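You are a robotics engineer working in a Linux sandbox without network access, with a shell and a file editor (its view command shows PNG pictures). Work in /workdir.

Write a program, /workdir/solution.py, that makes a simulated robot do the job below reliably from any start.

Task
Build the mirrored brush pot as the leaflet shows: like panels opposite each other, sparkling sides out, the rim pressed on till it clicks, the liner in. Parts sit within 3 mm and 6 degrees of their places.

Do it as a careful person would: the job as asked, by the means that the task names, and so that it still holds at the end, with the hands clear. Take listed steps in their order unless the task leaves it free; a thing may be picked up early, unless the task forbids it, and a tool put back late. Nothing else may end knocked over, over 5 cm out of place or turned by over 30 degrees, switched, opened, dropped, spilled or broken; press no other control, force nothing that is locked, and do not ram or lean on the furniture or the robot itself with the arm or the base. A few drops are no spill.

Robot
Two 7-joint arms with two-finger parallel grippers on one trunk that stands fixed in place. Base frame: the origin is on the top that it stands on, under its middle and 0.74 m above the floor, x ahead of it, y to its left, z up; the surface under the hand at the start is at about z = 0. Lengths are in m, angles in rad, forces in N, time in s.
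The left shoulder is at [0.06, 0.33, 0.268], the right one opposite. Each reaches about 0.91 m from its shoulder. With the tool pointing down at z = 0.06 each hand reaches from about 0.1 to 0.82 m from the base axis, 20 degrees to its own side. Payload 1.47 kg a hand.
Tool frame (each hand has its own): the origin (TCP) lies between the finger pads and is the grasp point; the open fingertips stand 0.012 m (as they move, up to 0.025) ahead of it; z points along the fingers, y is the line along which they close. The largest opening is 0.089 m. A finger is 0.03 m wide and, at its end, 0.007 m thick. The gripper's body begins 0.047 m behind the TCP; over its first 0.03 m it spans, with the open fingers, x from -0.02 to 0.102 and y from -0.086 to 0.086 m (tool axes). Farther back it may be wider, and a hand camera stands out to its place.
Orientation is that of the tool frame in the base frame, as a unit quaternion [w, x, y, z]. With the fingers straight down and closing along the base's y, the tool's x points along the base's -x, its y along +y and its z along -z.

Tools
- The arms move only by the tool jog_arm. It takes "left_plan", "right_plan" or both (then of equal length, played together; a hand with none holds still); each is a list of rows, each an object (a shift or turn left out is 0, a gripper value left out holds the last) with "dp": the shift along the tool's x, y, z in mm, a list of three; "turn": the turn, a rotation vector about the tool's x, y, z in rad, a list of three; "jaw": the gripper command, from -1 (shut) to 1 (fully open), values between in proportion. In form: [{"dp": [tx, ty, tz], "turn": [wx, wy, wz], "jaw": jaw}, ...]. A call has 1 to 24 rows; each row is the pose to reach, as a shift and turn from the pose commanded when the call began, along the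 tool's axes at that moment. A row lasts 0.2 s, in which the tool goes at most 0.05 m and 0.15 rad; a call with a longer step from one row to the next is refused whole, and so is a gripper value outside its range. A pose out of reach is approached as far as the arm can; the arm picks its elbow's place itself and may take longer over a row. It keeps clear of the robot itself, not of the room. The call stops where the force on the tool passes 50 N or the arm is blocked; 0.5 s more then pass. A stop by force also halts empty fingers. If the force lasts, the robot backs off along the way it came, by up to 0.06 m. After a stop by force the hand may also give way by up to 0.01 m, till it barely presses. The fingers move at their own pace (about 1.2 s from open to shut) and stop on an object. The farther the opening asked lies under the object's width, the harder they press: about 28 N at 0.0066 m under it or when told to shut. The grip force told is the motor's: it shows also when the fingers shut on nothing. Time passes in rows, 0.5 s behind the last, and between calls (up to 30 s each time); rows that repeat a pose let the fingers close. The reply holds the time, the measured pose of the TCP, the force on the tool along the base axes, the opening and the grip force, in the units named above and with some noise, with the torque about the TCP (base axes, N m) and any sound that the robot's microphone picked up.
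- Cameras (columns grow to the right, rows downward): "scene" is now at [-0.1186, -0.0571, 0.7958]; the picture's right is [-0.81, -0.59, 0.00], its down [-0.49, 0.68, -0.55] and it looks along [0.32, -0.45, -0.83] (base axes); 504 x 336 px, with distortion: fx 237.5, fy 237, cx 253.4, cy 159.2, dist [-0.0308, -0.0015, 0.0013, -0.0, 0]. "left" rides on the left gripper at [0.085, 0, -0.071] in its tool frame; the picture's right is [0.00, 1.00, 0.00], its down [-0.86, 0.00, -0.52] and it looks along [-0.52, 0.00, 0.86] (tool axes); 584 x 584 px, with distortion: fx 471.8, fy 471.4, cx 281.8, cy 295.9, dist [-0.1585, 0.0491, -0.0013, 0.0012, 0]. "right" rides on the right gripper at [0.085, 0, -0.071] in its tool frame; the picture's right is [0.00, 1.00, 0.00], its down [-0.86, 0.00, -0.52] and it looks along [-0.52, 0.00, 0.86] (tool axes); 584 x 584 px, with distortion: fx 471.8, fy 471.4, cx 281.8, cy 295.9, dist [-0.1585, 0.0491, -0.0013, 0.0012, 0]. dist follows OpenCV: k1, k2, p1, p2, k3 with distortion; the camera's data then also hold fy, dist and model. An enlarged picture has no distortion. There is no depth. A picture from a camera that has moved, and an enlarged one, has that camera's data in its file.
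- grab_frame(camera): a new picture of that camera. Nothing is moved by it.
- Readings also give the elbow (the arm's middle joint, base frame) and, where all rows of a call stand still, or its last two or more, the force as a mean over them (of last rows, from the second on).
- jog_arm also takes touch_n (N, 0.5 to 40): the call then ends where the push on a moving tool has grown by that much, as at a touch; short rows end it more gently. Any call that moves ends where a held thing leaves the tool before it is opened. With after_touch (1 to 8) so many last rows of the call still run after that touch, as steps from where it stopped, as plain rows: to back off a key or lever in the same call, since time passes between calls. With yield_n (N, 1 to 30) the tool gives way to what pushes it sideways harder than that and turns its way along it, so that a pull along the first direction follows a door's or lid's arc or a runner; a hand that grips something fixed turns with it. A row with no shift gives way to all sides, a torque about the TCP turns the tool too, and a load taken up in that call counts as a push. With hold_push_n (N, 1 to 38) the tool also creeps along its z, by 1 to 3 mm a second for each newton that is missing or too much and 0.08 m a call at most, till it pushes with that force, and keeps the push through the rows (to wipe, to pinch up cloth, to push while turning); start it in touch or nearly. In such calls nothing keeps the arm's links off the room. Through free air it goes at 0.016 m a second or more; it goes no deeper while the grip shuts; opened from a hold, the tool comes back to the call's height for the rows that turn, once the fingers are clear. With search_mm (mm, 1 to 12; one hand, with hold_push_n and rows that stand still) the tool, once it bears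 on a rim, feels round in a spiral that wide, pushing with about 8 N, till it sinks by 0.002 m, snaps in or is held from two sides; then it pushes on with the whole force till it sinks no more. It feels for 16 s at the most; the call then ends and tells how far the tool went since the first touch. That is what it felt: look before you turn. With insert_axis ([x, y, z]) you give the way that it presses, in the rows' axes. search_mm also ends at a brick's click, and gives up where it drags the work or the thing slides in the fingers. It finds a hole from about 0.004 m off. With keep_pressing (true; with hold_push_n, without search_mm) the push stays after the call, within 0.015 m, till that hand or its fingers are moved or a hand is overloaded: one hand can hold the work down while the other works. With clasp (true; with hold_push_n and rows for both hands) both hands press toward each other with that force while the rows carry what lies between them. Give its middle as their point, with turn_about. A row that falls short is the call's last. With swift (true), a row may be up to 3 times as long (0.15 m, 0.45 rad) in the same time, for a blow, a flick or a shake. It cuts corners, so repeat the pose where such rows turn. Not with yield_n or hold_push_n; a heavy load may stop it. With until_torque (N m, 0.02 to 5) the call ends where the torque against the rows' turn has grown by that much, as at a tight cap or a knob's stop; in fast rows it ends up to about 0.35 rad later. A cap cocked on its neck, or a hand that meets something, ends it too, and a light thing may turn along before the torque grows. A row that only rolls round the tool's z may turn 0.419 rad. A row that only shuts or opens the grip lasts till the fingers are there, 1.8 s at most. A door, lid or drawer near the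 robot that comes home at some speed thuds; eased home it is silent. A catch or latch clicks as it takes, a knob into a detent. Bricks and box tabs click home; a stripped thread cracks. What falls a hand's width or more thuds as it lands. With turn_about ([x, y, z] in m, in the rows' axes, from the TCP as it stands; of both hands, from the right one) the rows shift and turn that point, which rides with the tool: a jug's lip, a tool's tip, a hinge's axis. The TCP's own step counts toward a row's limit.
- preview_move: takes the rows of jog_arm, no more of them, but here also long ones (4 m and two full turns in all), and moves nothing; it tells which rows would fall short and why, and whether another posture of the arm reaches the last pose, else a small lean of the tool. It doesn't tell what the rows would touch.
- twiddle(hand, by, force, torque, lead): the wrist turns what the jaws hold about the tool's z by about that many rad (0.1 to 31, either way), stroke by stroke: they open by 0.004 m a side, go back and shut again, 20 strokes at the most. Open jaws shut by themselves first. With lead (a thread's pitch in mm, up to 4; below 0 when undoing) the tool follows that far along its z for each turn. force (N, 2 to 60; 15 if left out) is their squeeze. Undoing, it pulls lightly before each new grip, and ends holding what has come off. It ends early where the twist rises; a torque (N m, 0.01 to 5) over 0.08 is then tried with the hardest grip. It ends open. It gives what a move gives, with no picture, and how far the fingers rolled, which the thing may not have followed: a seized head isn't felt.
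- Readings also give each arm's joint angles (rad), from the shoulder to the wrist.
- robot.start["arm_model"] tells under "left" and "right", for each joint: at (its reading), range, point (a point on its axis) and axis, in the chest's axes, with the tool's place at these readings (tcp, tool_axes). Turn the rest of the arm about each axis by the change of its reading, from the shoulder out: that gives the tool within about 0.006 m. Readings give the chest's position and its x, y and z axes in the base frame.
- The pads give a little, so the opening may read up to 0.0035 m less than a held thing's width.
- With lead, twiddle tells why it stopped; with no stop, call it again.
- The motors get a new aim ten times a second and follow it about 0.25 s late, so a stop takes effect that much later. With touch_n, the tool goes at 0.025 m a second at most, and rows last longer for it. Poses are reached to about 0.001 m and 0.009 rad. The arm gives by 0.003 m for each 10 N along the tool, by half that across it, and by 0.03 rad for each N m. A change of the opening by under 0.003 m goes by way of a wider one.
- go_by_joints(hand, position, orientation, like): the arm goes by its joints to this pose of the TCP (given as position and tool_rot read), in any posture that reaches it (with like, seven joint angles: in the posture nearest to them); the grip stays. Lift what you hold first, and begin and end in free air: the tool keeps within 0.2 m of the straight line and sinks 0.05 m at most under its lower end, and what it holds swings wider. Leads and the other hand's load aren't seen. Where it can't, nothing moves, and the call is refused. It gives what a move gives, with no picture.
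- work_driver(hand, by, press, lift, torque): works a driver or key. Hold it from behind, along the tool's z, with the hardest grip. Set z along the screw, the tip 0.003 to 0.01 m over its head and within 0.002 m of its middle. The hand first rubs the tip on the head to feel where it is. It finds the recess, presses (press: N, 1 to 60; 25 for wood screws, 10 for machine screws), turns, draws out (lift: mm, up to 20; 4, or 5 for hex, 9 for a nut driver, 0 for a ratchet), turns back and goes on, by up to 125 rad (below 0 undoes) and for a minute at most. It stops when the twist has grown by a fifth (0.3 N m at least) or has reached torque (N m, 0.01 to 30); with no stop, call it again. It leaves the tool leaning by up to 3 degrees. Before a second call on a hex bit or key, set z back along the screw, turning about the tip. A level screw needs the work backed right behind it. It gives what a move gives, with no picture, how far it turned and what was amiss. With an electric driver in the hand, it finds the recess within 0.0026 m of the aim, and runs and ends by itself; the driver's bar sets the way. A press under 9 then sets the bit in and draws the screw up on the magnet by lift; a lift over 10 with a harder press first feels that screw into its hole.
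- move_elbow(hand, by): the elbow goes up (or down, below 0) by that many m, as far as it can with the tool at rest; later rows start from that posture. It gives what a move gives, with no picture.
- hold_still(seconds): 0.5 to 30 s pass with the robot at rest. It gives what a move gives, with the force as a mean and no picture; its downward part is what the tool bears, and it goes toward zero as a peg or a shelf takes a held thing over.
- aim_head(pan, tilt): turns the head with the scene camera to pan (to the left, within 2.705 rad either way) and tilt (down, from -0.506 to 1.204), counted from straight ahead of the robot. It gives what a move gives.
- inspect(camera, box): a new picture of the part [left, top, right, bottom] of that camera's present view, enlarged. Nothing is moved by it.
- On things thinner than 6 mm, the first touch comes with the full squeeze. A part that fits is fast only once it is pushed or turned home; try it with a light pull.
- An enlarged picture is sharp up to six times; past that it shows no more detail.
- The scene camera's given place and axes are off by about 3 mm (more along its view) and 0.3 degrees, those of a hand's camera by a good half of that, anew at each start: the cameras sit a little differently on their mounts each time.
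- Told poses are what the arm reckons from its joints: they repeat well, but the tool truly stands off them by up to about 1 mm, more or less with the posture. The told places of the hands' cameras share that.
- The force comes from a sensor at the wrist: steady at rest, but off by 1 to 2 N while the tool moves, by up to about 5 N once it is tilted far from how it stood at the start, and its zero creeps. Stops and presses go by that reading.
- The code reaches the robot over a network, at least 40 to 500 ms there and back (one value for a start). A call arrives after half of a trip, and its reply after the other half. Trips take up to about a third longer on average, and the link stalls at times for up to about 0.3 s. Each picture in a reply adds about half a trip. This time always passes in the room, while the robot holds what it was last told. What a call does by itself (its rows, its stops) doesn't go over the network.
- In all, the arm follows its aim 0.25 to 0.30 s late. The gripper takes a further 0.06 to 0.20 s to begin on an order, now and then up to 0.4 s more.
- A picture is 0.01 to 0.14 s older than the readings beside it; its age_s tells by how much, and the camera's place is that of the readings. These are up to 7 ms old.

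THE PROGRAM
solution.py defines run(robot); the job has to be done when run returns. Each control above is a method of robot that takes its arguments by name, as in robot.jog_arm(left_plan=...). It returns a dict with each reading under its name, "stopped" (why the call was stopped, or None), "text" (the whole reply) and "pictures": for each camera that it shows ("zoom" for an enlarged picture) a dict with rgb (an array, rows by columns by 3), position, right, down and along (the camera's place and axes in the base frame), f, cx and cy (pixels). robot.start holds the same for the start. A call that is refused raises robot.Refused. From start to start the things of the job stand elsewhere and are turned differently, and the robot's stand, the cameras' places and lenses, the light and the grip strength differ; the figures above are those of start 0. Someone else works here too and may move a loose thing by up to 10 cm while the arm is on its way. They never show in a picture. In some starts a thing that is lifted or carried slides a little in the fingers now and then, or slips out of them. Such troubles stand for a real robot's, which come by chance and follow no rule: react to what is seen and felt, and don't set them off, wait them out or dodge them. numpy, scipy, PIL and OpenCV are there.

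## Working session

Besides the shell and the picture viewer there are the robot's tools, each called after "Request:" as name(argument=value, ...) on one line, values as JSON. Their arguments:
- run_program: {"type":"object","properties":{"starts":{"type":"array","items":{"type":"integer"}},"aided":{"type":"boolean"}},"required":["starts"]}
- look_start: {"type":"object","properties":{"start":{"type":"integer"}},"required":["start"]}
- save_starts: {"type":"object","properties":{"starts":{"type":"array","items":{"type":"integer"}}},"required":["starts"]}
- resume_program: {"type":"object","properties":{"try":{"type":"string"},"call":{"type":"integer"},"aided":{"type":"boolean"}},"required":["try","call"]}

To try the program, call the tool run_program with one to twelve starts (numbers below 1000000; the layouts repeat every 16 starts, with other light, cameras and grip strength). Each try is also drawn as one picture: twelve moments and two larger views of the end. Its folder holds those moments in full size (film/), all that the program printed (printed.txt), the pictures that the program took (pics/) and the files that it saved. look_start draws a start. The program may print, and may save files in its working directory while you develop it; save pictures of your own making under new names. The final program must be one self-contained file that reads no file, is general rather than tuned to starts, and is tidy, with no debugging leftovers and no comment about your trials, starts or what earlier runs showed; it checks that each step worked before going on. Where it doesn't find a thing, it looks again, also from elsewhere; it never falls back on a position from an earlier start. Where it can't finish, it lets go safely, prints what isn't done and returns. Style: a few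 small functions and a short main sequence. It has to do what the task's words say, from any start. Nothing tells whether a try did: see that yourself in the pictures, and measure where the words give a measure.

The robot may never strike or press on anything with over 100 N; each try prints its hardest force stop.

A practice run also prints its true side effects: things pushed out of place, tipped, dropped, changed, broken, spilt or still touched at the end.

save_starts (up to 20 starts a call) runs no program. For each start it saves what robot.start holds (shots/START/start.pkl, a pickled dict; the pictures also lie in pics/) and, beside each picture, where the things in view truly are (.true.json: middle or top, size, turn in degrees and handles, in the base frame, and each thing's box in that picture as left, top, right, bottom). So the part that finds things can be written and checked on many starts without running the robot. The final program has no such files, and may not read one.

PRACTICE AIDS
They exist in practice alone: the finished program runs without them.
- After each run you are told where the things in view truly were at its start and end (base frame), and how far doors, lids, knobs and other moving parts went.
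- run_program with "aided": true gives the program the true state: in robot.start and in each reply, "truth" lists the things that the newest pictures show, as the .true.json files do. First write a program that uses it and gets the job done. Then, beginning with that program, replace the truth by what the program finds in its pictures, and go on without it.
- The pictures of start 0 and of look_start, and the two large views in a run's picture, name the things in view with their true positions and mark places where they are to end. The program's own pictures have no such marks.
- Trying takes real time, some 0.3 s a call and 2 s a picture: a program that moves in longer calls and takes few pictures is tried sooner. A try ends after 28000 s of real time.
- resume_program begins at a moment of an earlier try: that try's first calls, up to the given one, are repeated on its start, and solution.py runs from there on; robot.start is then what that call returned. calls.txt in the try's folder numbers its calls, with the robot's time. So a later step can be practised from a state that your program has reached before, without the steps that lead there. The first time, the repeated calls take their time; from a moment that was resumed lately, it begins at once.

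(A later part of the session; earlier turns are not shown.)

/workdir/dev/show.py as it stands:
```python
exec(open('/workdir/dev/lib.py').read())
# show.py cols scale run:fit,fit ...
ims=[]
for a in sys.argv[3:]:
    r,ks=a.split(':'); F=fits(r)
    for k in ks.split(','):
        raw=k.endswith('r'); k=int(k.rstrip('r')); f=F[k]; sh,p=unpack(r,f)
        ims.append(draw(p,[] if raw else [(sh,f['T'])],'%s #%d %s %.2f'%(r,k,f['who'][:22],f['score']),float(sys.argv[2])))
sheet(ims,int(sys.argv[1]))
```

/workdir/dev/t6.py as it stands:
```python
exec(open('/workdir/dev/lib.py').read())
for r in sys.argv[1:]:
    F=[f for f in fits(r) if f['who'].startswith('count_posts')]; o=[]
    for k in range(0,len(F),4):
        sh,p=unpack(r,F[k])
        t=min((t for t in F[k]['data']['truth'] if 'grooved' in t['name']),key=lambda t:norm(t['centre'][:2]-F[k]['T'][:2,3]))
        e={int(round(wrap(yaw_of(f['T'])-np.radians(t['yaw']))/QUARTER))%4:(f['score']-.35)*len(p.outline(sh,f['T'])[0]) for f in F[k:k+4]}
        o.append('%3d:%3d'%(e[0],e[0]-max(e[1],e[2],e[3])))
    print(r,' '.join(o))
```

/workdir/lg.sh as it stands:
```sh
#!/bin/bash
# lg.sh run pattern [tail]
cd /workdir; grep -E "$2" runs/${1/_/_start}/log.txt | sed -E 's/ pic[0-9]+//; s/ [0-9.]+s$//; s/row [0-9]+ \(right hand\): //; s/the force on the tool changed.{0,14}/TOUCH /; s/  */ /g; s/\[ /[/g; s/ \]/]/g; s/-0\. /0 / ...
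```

Request:
run_program(starts=[0,1,2,3,5,10], aided=true)

```text
start 0: the program ran to its end; ended at 413 s after 181 calls; force stops 0; side effects: pot panel1 is still touched; picture: runs/016_start0/film.png
truly, at the start (base frame, m): stone pot foot middle [0.213, -0.393, 0.012], turned 106.0 degrees; grooved post middle [0.194, -0.213, 0.079], turned 177.0 degrees; crushed mirror panel middle [0.289, -0.536, 0.064], turned -107.0 degrees; grooved post middle [0.191, -0.271, 0.079], turned 177.0 degrees; glitter panel middle [0.259, -0.625, 0.064], turned -107.0 degrees; grooved post middle [0.252, -0.216, 0.079], turned 177.0 degrees; crushed mirror panel middle [0.339, -0.551, 0.064], turned -107.0 degrees; grooved post middle [0.249, -0.274, 0.079], turned 177.0 degrees; glitter panel middle [0.308, -0.64, 0.064], turned -107.0 degrees; teal pot liner middle [0.113, -0.635, 0.068], turned -17.0 degrees; square pot rim middle [0.082, -0.177, 0.009], turned -176.0 degrees; braced canvas middle [0.27, 0.045, 0.008], turned 0.0 degrees; short frame moulding middle [0.275, 0.167, 0.011], turned -180.0 degrees; brush pot leaflet middle [0.545, -0.362, 0.133], turned -91.0 degrees; panel block middle [0.299, -0.588, 0.017], turned -107.0 degrees; short frame moulding middle [0.275, 0.245, 0.011], turned -180.0 degrees
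truly, at the end (base frame, m): stone pot foot middle [0.229, -0.391, 0.012], turned 111.0 degrees; grooved post middle [0.209, -0.437, 0.079], turned 21.0 degrees; crushed mirror panel middle [0.217, -0.358, 0.078], turned -159.0 degrees; grooved post middle [0.25, -0.344, 0.079], turned -158.0 degrees; glitter panel middle [0.285, -0.104, 0.379], turned -135.0 degrees; grooved post middle [0.276, -0.412, 0.079], turned 111.0 degrees; crushed mirror panel middle [0.243, -0.424, 0.078], turned 21.0 degrees; grooved post middle [0.183, -0.37, 0.079], turned -69.0 degrees; glitter panel middle [0.308, -0.64, 0.064], turned -107.0 degrees; teal pot liner middle [0.113, -0.635, 0.068], turned -17.0 degrees; square pot rim middle [0.082, -0.177, 0.009], turned -176.0 degrees; short frame moulding middle [0.275, 0.167, 0.011], turned -180.0 degrees; short frame moulding middle [0.275, 0.245, 0.011], turned -180.0 degrees; braced canvas middle [0.27, 0.045, 0.008], turned 0.0 degrees; post block middle [0.221, -0.244, 0.012], turned -93.0 degrees
trouble 6 the foot is not where it was
  odd glitter panel [0.169, -0.63, 0.378] 110.0 26
  odd glitter panel [0.36, -0.439, 0.379] 160.0 26
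  odd glitter panel [0.285, -0.104, 0.379] -135.0 25

start 1: the program ran to its end; ended at 454 s after 209 calls; force stops 0; side effects: pot panel3 is still touched; picture: runs/016_start1/film.png
truly, at the start (base frame, m): stone pot foot middle [0.206, -0.226, 0.012], turned -87.0 degrees; grooved post middle [0.116, -0.051, 0.079], turned -178.0 degrees; crushed mirror panel middle [0.226, -0.379, 0.064], turned -62.0 degrees; grooved post middle [0.118, -0.109, 0.079], turned -178.0 degrees; glitter panel middle [0.268, -0.463, 0.064], turned -62.0 degrees; grooved post middle [0.174, -0.049, 0.079], turned -178.0 degrees; crushed mirror panel middle [0.272, -0.354, 0.064], turned -62.0 degrees; grooved post middle [0.176, -0.107, 0.079], turned -178.0 degrees; glitter panel middle [0.314, -0.438, 0.064], turned -62.0 degrees; teal pot liner middle [0.134, -0.455, 0.068], turned 61.0 degrees; square pot rim middle [0.36, -0.019, 0.009], turned -113.0 degrees; braced canvas middle [0.27, 0.195, 0.008], turned 0.0 degrees; panel block middle [0.27, -0.409, 0.017], turned -62.0 degrees; brush pot leaflet middle [0.525, -0.368, 0.133], turned -96.0 degrees; post block middle [0.146, -0.079, 0.012], turned -88.0 degrees
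truly, at the end (base frame, m): stone pot foot middle [0.206, -0.226, 0.012], turned -87.0 degrees; grooved post middle [0.243, -0.261, 0.079], turned 93.0 degrees; crushed mirror panel middle [0.204, -0.19, 0.078], turned -178.0 degrees; grooved post middle [0.171, -0.264, 0.079], turned 2.0 degrees; glitter panel middle [0.242, -0.225, 0.078], turned 92.0 degrees; grooved post middle [0.168, -0.192, 0.079], turned 2.0 degrees; crushed mirror panel middle [0.206, -0.262, 0.078], turned 2.0 degrees; grooved post middle [0.24, -0.189, 0.079], turned -178.0 degrees; glitter panel middle [0.29, -0.099, 0.382], turned -135.0 degrees; teal pot liner middle [0.134, -0.455, 0.068], turned 61.0 degrees; square pot rim middle [0.36, -0.019, 0.009], turned -113.0 degrees; braced canvas middle [0.27, 0.195, 0.008], turned 0.0 degrees; short frame moulding middle [0.275, 0.317, 0.011], turned -180.0 degrees; short frame moulding middle [0.275, 0.395, 0.011], turned -180.0 degrees; post block middle [0.146, -0.079, 0.012], turned -88.0 degrees
trouble 7 the glitter panel does not go in
  odd glitter panel [0.173, -0.637, 0.384] 110.0 36
  odd glitter panel [0.367, -0.44, 0.383] 160.0 36
  odd glitter panel [0.29, -0.099, 0.382] -135.0 36

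start 2: the program ran to its end; ended at 169 s after 69 calls; force stops 0; side effects: none; picture: runs/016_start2/film.png
truly, at the start (base frame, m): stone pot foot middle [0.197, -0.33, 0.012], turned -94.0 degrees; grooved post middle [0.206, -0.169, 0.079], turned 180.0 degrees; crushed mirror panel middle [0.136, -0.54, 0.064], turned -68.0 degrees; grooved post middle [0.206, -0.227, 0.079], turned 180.0 degrees; glitter panel middle [0.169, -0.628, 0.064], turned -68.0 degrees; grooved post middle [0.264, -0.169, 0.079], turned 180.0 degrees; crushed mirror panel middle [0.184, -0.521, 0.064], turned -68.0 degrees; grooved post middle [0.264, -0.227, 0.079], turned 180.0 degrees; glitter panel middle [0.217, -0.609, 0.064], turned -68.0 degrees; teal pot liner middle [0.318, -0.53, 0.068], turned 175.0 degrees; square pot rim middle [0.111, -0.136, 0.009], turned 81.0 degrees; panel block middle [0.176, -0.575, 0.017], turned -68.0 degrees; braced canvas middle [0.27, 0.095, 0.008], turned 0.0 degrees; brush pot leaflet middle [0.528, -0.343, 0.133], turned -80.0 degrees; post block middle [0.235, -0.198, 0.012], turned -90.0 degrees; short frame moulding middle [0.275, 0.217, 0.011], turned -180.0 degrees
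truly, at the end (base frame, m): stone pot foot middle [0.201, -0.33, 0.012], turned -95.0 degrees; grooved post middle [0.206, -0.169, 0.079], turned 180.0 degrees; crushed mirror panel middle [0.136, -0.54, 0.064], turned -68.0 degrees; grooved post middle [0.206, -0.227, 0.079], turned 180.0 degrees; glitter panel middle [0.169, -0.628, 0.064], turned -68.0 degrees; grooved post middle [0.264, -0.169, 0.079], turned 180.0 degrees; grooved post middle [0.24, -0.297, 0.079], turned 176.0 degrees; glitter panel middle [0.217, -0.609, 0.064], turned -68.0 degrees; teal pot liner middle [0.318, -0.53, 0.068], turned 175.0 degrees; square pot rim middle [0.111, -0.136, 0.009], turned 81.0 degrees; post block middle [0.235, -0.198, 0.012], turned -90.0 degrees; brush pot leaflet middle [0.528, -0.343, 0.133], turned -80.0 degrees; panel block middle [0.176, -0.575, 0.017], turned -68.0 degrees; short frame moulding middle [0.275, 0.217, 0.011], turned -180.0 degrees; braced canvas middle [0.27, 0.095, 0.008], turned 0.0 degrees
Traceback (most recent call last):
  File "solution.py", line 806, in run
    try: _run(_Robot(robot))
         ~~~~^^^^^^^^^^^^^^^
  File "solution.py", line 736, in run
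    make_room(bench)
    ~~~~~~~~~^^^^^^^
  File "solution.py", line 696, in make_room
    bench.locate(FOOT)
    ~~~~~~~~~~~~^^^^^^
  File "solution.py", line 522, in locate
    raise Trouble('the %s is not where it was' % stand.name)
<run_path>.Trouble: the foot is not where it was

start 3: the program ran to its end; ended at 216 s after 92 calls; force stops 0; side effects: pot post1 is still touched; picture: runs/016_start3/film.png
truly, at the start (base frame, m): stone pot foot middle [0.22, -0.302, 0.012], turned -105.0 degrees; grooved post middle [0.161, -0.13, 0.079], turned 178.0 degrees; crushed mirror panel middle [0.257, -0.468, 0.064], turned -85.0 degrees; grooved post middle [0.158, -0.188, 0.079], turned 178.0 degrees; glitter panel middle [0.262, -0.562, 0.064], turned -85.0 degrees; grooved post middle [0.219, -0.132, 0.079], turned 178.0 degrees; crushed mirror panel middle [0.309, -0.464, 0.064], turned -85.0 degrees; grooved post middle [0.216, -0.19, 0.079], turned 178.0 degrees; glitter panel middle [0.314, -0.558, 0.064], turned -85.0 degrees; teal pot liner middle [0.159, -0.59, 0.068], turned 152.0 degrees; square pot rim middle [0.147, -0.009, 0.009], turned 105.0 degrees; brush pot leaflet middle [0.527, -0.322, 0.133], turned -102.0 degrees; post block middle [0.188, -0.16, 0.012], turned -92.0 degrees; braced canvas middle [0.27, 0.145, 0.008], turned 0.0 degrees; panel block middle [0.285, -0.513, 0.017], turned -85.0 degrees
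truly, at the end (base frame, m): stone pot foot middle [0.238, -0.303, 0.012], turned -110.0 degrees; grooved post middle [0.161, -0.13, 0.079], turned 178.0 degrees; crushed mirror panel middle [0.257, -0.468, 0.064], turned -85.0 degrees; grooved post middle [0.288, -0.102, 0.375], turned 45.0 degrees; glitter panel middle [0.262, -0.562, 0.064], turned -85.0 degrees; grooved post middle [0.219, -0.132, 0.079], turned 178.0 degrees; crushed mirror panel middle [0.309, -0.464, 0.064], turned -85.0 degrees; grooved post middle [0.285, -0.281, 0.079], turned 164.0 degrees; glitter panel middle [0.314, -0.558, 0.064], turned -85.0 degrees; square pot rim middle [0.147, -0.009, 0.009], turned 105.0 degrees; short frame moulding middle [0.275, 0.267, 0.011], turned -180.0 degrees; braced canvas middle [0.27, 0.145, 0.008], turned 0.0 degrees; short frame moulding middle [0.275, 0.345, 0.011], turned -180.0 degrees; post block middle [0.188, -0.16, 0.012], turned -92.0 degrees
trouble 1 the foot is not where it was
  odd grooved post [0.17, -0.634, 0.374] -70.0 26
  odd grooved post [0.363, -0.441, 0.375] -20.0 26
  odd grooved post [0.288, -0.102, 0.375] 45.0 26

start 5: the program ran to its end; ended at 591 s after 233 calls; force stops 0; side effects: none; picture: runs/016_start5/film.png
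truly, at the start (base frame, m): stone pot foot middle [0.191, -0.39, 0.012], turned -9.0 degrees; grooved post middle [0.24, -0.189, 0.079], turned 172.0 degrees; crushed mirror panel middle [0.242, -0.571, 0.064], turned -56.0 degrees; grooved post middle [0.233, -0.247, 0.079], turned 172.0 degrees; glitter panel middle [0.292, -0.65, 0.064], turned -56.0 degrees; grooved post middle [0.298, -0.197, 0.079], turned 172.0 degrees; crushed mirror panel middle [0.285, -0.542, 0.064], turned -56.0 degrees; grooved post middle [0.29, -0.254, 0.079], turned 172.0 degrees; glitter panel middle [0.335, -0.621, 0.064], turned -56.0 degrees; teal pot liner middle [0.086, -0.526, 0.068], turned -93.0 degrees; square pot rim middle [0.064, -0.195, 0.009], turned 82.0 degrees; braced canvas middle [0.27, 0.045, 0.008], turned 0.0 degrees; post block middle [0.265, -0.222, 0.012], turned -98.0 degrees; brush pot leaflet middle [0.528, -0.354, 0.133], turned -99.0 degrees; short frame moulding middle [0.275, 0.166, 0.011], turned 180.0 degrees; panel block middle [0.288, -0.596, 0.017], turned -56.0 degrees
truly, at the end (base frame, m): stone pot foot middle [0.225, -0.4, 0.012], turned -3.0 degrees; crushed mirror panel middle [0.19, -0.398, 0.078], turned -93.0 degrees; grooved post middle [0.191, -0.363, 0.079], turned -92.0 degrees; grooved post middle [0.263, -0.366, 0.079], turned 177.0 degrees; glitter panel middle [0.227, -0.365, 0.078], turned 177.0 degrees; teal pot liner middle [0.086, -0.526, 0.068], turned -93.0 degrees; square pot rim middle [0.064, -0.195, 0.009], turned 82.0 degrees; short frame moulding middle [0.275, 0.166, 0.011], turned 180.0 degrees; short frame moulding middle [0.275, 0.244, 0.011], turned 180.0 degrees; braced canvas middle [0.27, 0.045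, 0.008], turned 0.0 degrees; post block middle [0.265, -0.222, 0.012], turned -98.0 degrees
trouble 8 the fingers met something on the way to the rim
trouble 8 the fingers met something on the way to the rim
trouble 8 the fingers met something on the way to the rim
trouble 8 the fingers met something on the way to the rim

start 10: the program ran to its end; ended at 551 s after 221 calls; force stops 0; side effects: none; picture: runs/016_start10/film.png
truly, at the start (base frame, m): stone pot foot middle [0.258, -0.48, 0.012], turned -89.0 degrees; grooved post middle [0.024, -0.45, 0.079], turned -163.0 degrees; crushed mirror panel middle [0.176, -0.607, 0.064], turned -93.0 degrees; grooved post middle [0.041, -0.505, 0.079], turned -163.0 degrees; glitter panel middle [0.168, -0.7, 0.064], turned -93.0 degrees; crushed mirror panel middle [0.228, -0.61, 0.064], turned -93.0 degrees; grooved post middle [0.097, -0.489, 0.079], turned -163.0 degrees; glitter panel middle [0.22, -0.703, 0.064], turned -93.0 degrees; teal pot liner middle [0.16, -0.849, 0.068], turned -78.0 degrees; square pot rim middle [0.06, -0.206, 0.009], turned -155.0 degrees; panel block middle [0.198, -0.655, 0.017], turned -93.0 degrees; braced canvas middle [0.22, -0.055, 0.008], turned 0.0 degrees; post block middle [0.061, -0.469, 0.012], turned -73.0 degrees; short frame moulding middle [0.225, 0.066, 0.011], turned 180.0 degrees; short frame moulding middle [0.225, 0.144, 0.011], turned 180.0 degrees; brush pot leaflet middle [0.487, -0.452, 0.133], turned -90.0 degrees
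truly, at the end (base frame, m): stone pot foot middle [0.258, -0.48, 0.012], turned -89.0 degrees; grooved post middle [0.294, -0.444, 0.079], turned -179.0 degrees; crushed mirror panel middle [0.259, -0.516, 0.078], turned 1.0 degrees; grooved post middle [0.222, -0.516, 0.079], turned 0.0 degrees; glitter panel middle [0.222, -0.48, 0.078], turned -90.0 degrees; grooved post middle [0.222, -0.444, 0.079], turned -89.0 degrees; crushed mirror panel middle [0.258, -0.444, 0.078], turned -180.0 degrees; grooved post middle [0.294, -0.516, 0.079], turned 90.0 degrees; glitter panel middle [0.294, -0.48, 0.078], turned 90.0 degrees; teal pot liner middle [0.16, -0.849, 0.068], turned -78.0 degrees; square pot rim middle [0.06, -0.206, 0.009], turned -155.0 degrees; picture frame leaflet middle [0.519, 0.37, 0.133], turned -90.0 degrees; short frame moulding middle [0.225, 0.144, 0.011], turned 180.0 degrees; short frame moulding middle [0.225, 0.066, 0.011], turned 180.0 degrees; braced canvas middle [0.22, -0.055, 0.008], turned 0.0 degrees
trouble 7 the foot is not where it was
trouble 7 no glitter panel was found
trouble 7 no glitter panel was found
trouble 7 no glitter panel was found
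```

```bash
cd /workdir; for s in 0 1 3 5 10; do echo "$s: $(./lg.sh 016_$s measure_held | sed -E 's/.*insert (\w)\w+ ([0-9.]+).*tilt ([0-9]+).*SLID (.*)/\1\2\4t\3/' | sed -E 's/(-?[0-9]+)\.[0-9]([] ])/\1\2/g' | tr '\n' ' ')"; done; echo; ./lg.sh 016_2 'make_room<run'; ./lg.sh 016_3 'make_room|locate<insert' 7;  ./lg.sh 016_5 'take_hold' 4; grep -c reach runs/016*/log.txt; ./lg.sh 016_0 'locate<insert' 2; ./lg.sh 016_10 'locate<.*foot' 3; python3 dev/t6.py 016_{0,1,2,3,5,10}; ./lg.sh 016_1 'insert|check_seated<add' 30 | cut -c1-140
```

```text
0: p0.56[1 0 -0]t0 p0.57[-1 0 -0]t0 p0.66[0 -0 -0]t0 p0.64[-1 0 0]t0 p0.72[0 1 0]t0 p0.59[0 -0 -0]t0 p0.72[-0 0 -0]t0 
1: p0.63[0 0 0]t0 p0.59[1 -0 0]t0 p0.68[1 -0 -0]t0 p0.69[0 -0 2]t0 p0.72[-0 0 0]t0 p0.78[0 0 -0]t0 p0.70[-0 -0 0]t0 p0.64[0 -0 1]t0 p0.69[-0 -0 -0]t0 p0.67[0 0 0]t1 p0.68[0 0 0]t1 p0.65[0 0 0]t1 
3: p0.52[-0 0 0]t0 p0.60[0 -1 -0]t1 
5: p0.65[0 -0 0]t0 p0.64[-0 -1 1]t0 p0.64[-0 0 -0]t0 p0.69[0 0 0]t0 p0.77[0 0 0]t0 p0.66[-0 -0 -0]t0 p0.73[-0 -0 0]t0 p0.73[-0 0 7]t0 p0.81[0 0 4]t0 
10: p0.63[1 -0 -0]t0 p0.63[-0 0 -0]t0 p0.77[-0 0 -0]t0 p0.76[-0 0 -0]t1 p0.73[0 0 0]t0 p0.71[-0 0 0]t0 p0.67[-0 -0 -0]t0 p0.63[0 0 0]t0 

 fit#27 locate<insert foot 0.60 [-0.9 1 0.1 0 0 0] ERR [0.3 -0.3 0.1] yaw 0.1 tilt 0/0.0
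67 t162 move<make_room [287.2 -282.6 129.8] F [-4.2 0.8 2] o16.0 g28 q7 1.50 
68 t163 move<make_room [285.5 -282.1 129.8] F [-1.1 -0.1 0.1] o16.0 g28 q7 1.50 
69 t165 move<make_room [285.6 -281.9 129.8] F [-0.5 -0.3 0.3] o16.0 g28 q7 1.50 TOUCH 
 fit#31 locate<make_room foot 0.55 [3.9 1 0.3 0 0 -5.3] ERR [0.7 0 0.3] yaw -0.3 tilt 0/0.0
 fit#34 locate<insert foot 0.46 [0.8 -0.5 0.7 0 0 0.1] ERR [1.5 0.6 1.1] yaw -0.3 tilt 0/0.0
222 t566 travel<take_hold [100 -201.3 94.9] F [1 1 0.2] o36.8 g0 q7 0.07 
 fit#74 locate<take_hold rim 0.75 [1.2 -0.1 0.6 0 0 0.1] ERR [-0.3 1.4 -0.9] yaw -0.2 tilt 0/0.1
224 t568 move<take_hold [100.6 -198.9 82] F [0.8 0.5 0] o36.8 g0 q7 0.07 
225 t571 move<take_hold [100.7 -199.6 28.1] F [1.1 0.8 1.3] o36.8 g0 q7 0.06 TOUCH 
runs/016_start0/log.txt:0
runs/016_start1/log.txt:0
runs/016_start10/log.txt:0
runs/016_start2/log.txt:0
runs/016_start3/log.txt:0
runs/016_start5/log.txt:0
 fit#56 locate<insert foot 0.59 [-0.1 0.5 0.3 0 0 -0.1] ERR [1.1 0.1 1.2] yaw -0.2 tilt 0/0.1
 fit#61 locate<insert foot 0.54 [0.3 -0.4 -1.3 0 0 0.2] ERR [1.2 -0.1 0.3] yaw -0.0 tilt 0/0.1
 fit#64 locate<insert foot 0.60 [0.1 -0.2 0.1 0 0 -0.2] ERR [0 0 1.4] yaw -0.6 tilt 0/0.1
 fit#65 locate<check_seated foot 0.54 [0.4 0.4 -0.2 0 0 -0.2] ERR [0.4 0.4 1.2] yaw -0.7 tilt 0/0.1
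 fit#66 locate<confirm foot 0.56 [1.5 1.2 0.8 0 0 0.4] ERR [1 1.2 0.8] yaw -0.6 tilt 0/0.0
016_0 121: 52 168: 50 139: 65  67: 53
016_1  36: 51 104: 38 129: -8 101: 33
016_2  60: 31 190: 58 181: 50 172: 59
016_3  39: 37 116: 47 155: 49 128: 47
016_5 169: 42 175: 12 164: 52 104: 64
016_10  91: 58 174: 43 171:  8 165: 48
153 t350 insert<add [208.5 -262.4 124.9] F [-0.1 0 0.9] o4.0 g23 q7 0.62 TOUCH 
 fit#58 check_seated<add panel 0.70 [0 -0.2 1.1 0.1 0 0.1] ERR [1.4 -0.3 2.2] yaw 0.6 tilt 0/0.2
165 t374 travel<insert [289 -299.4 319.3] F [-0.4 -0.3 -0.9] o4.0 g23 q7 0.01 
166 t377 travel<insert [241.8 -224.1 266] F [-0.1 0.1 -0.9] o4.0 g23 q7 -0.53 
 fit#60 measure_held<insert panel 0.64 [0.5 0 -2.5 0 -0.4 -0.1] ERR [0.2 0 3.5] yaw 0.4 tilt 0/0.5 SLID [0.2 -0.2 1]
 fit#61 locate<insert foot 0.58 [0.4 -0.2 0.4 0 0 -0.2] ERR [0.4 -0.3 1.5] yaw -0.6 tilt 0/0.1
169 t380 move<insert [242.8 -224.9 246.5] F [-0.4 -0.5 -0.5] o4.0 g23 q7 -0.53 
170 t388 insert<add [242.8 -224.9 124.8] F [-0.9 -0.3 0.9] o4.0 g23 q7 -0.53 TOUCH 
 fit#63 check_seated<add panel 0.69 [0.1 -0.2 -0.3 0 0 0.1] ERR [0.2 0 1.3] yaw 0.5 tilt 0/0.0
181 t410 travel<insert [169.3 -228.3 265.8] F [-1 0.1 -1.1] o4.0 g23 q7 -0.39 
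 fit#65 measure_held<insert panel 0.69 [-1.2 -0.1 -1.6 -0.1 0.2 0] ERR [0.1 0 1.6] yaw -0.4 tilt 0/0.3 SLID [-0.6 -0.2 -0.1]
 fit#66 locate<insert foot 0.61 [-0.2 1.1 0.3 0 0 0.1] ERR [-0.2 0.5 1.8] yaw -0.5 tilt 0/0.1
184 t413 move<insert [170.4 -226.2 246.8] F [-0.9 0.2 -0.9] o4.0 g23 q7 -0.39 
185 t416 insert<add [170.5 -226 233.8] F [-1.2 0.2 0.4] o4.0 g23 q7 -0.39 TOUCH 
186 t417 move<insert [170 -226.8 258.2] F [-1.1 0.1 -1.2] o4.0 g23 q7 -0.40 
 fit#67 measure_held<insert panel 0.67 [0.3 -0.1 0.1 0 0 0.1] ERR [-0.3 -0.4 0.8] yaw 0.0 tilt 1/0.1 SLID [0.9 0.2 0.9]
 fit#68 locate<insert foot 0.60 [0.2 0 -0.2 0 0 0] ERR [0 0.6 1.6] yaw -0.5 tilt 0/0.1
189 t420 move<insert [170.5 -226.2 247.5] F [-1.1 0.2 -0.8] o4.0 g23 q7 -0.40 
190 t423 insert<add [170.7 -226 233.6] F [-1.2 -0.1 -0.3] o4.0 g23 q7 -0.41 TOUCH 
191 t424 move<insert [169.1 -226.6 258.4] F [-1.2 0.2 -1.1] o4.0 g22 q7 -0.41 
 fit#69 measure_held<insert panel 0.68 [-0.2 0 0.2 0 0 0.1] ERR [-0.4 -0.6 0.8] yaw -0.0 tilt 1/0.3 SLID [0.5 0.4 0.9]
 fit#70 locate<insert foot 0.61 [-0.1 0.1 0 0 0 -0] ERR [-0.1 0.7 1.6] yaw -0.5 tilt 0/0.1
194 t426 move<insert [169.7 -225.9 248.1] F [-1.1 0.5 -0.8] o4.0 g23 q7 -0.41 
195 t430 insert<add [170.4 -225.7 233.8] F [-1.1 0.2 0] o4.0 g23 q7 -0.41 TOUCH 
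196 t431 move<insert [169.9 -226.3 258.5] F [-1.2 0.4 -1.1] o4.0 g23 q7 -0.42 
 fit#71 measure_held<insert panel 0.65 [0 -0.1 -0.4 0 0.1 0.2] ERR [-0.5 0 1.3] yaw -0.7 tilt 1/0.0 SLID [0.3 0.4 0.9]
 fit#72 locate<insert foot 0.61 [0.4 -0.2 0 0 0 -0] ERR [0.3 0.5 1.6] yaw -0.5 tilt 0/0.1
199 t433 move<insert [170.4 -226.8 247.5] F [-0.9 0.2 -0.8] o4.0 g23 q7 -0.42 
200 t437 insert<add [170.8 -225.8 233.9] F [-1.1 0.2 0] o4.0 g23 q7 -0.42 TOUCH 
201 t438 move<insert [170.1 -226.7 257.8] F [-1 0.2 -1] o4.0 g23 q7 -0.44 
```

```bash
cd /workdir && ./lg.sh 016_2 '.' 24 | head -12; python3 dev/show.py 4 0.75 016_3:34,33 016_0:61 016_10:65 016_3:34r 016_2:31 016_1:19r,11r
```

```text
 fit#30 locate<take_hold foot 0.73 [-0.5 -0.3 -0.1 0 0 -0.1] ERR [-0.2 -0.9 0.2] yaw 0.4 tilt 0/0.0
61 t156 move<take_hold [234.8 -297 184.8] F [-0.1 0.1 0.2] o34.3 g0 q7 1.46 
62 t159 move<take_hold [234.8 -297.6 130.2] F [-0.5 0.1 -0.2] o34.3 g0 q7 1.47 
63 t161 grip<take_hold [234.7 -297.6 130.2] F [-0.3 0 0.3] o16.1 g28 q7 1.47 
64 t162 move<make_room [240.4 -298.1 130.1] F [0.8 -0.7 0] o16.1 g28 q7 1.46 TOUCH 
65 t163 move<make_room [238.7 -297.8 130.3] F [1.4 -1.3 0] o16.1 g28 q7 1.47 
66 t165 move<make_room [239.2 -297.9 130.1] F [0.1 -0.7 0.7] o16.1 g28 q7 1.46 TOUCH 
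67 t166 grip<let_go [238.5 -297.1 130] F [0.1 -0.5 0.1] o31.1 g0 q7 1.47 
68 t168 move<let_go [238.8 -297.7 200.2] F [0.5 0.1 0.2] o31.1 g0 q7 1.46 
 ## TRUTH moved stone pot foot [0.197, -0.33, 0.012] -94.0 -> [0.201, -0.33, 0.012] -95.0 0
 fit#31 locate<make_room foot 0.10 [-0.4 0.4 -0.1 0 0 -1.5] ERR [35.1 -3.1 -0.1] yaw -0.0 tilt 0/0.0
>>>> Traceback (most recent call last):
```

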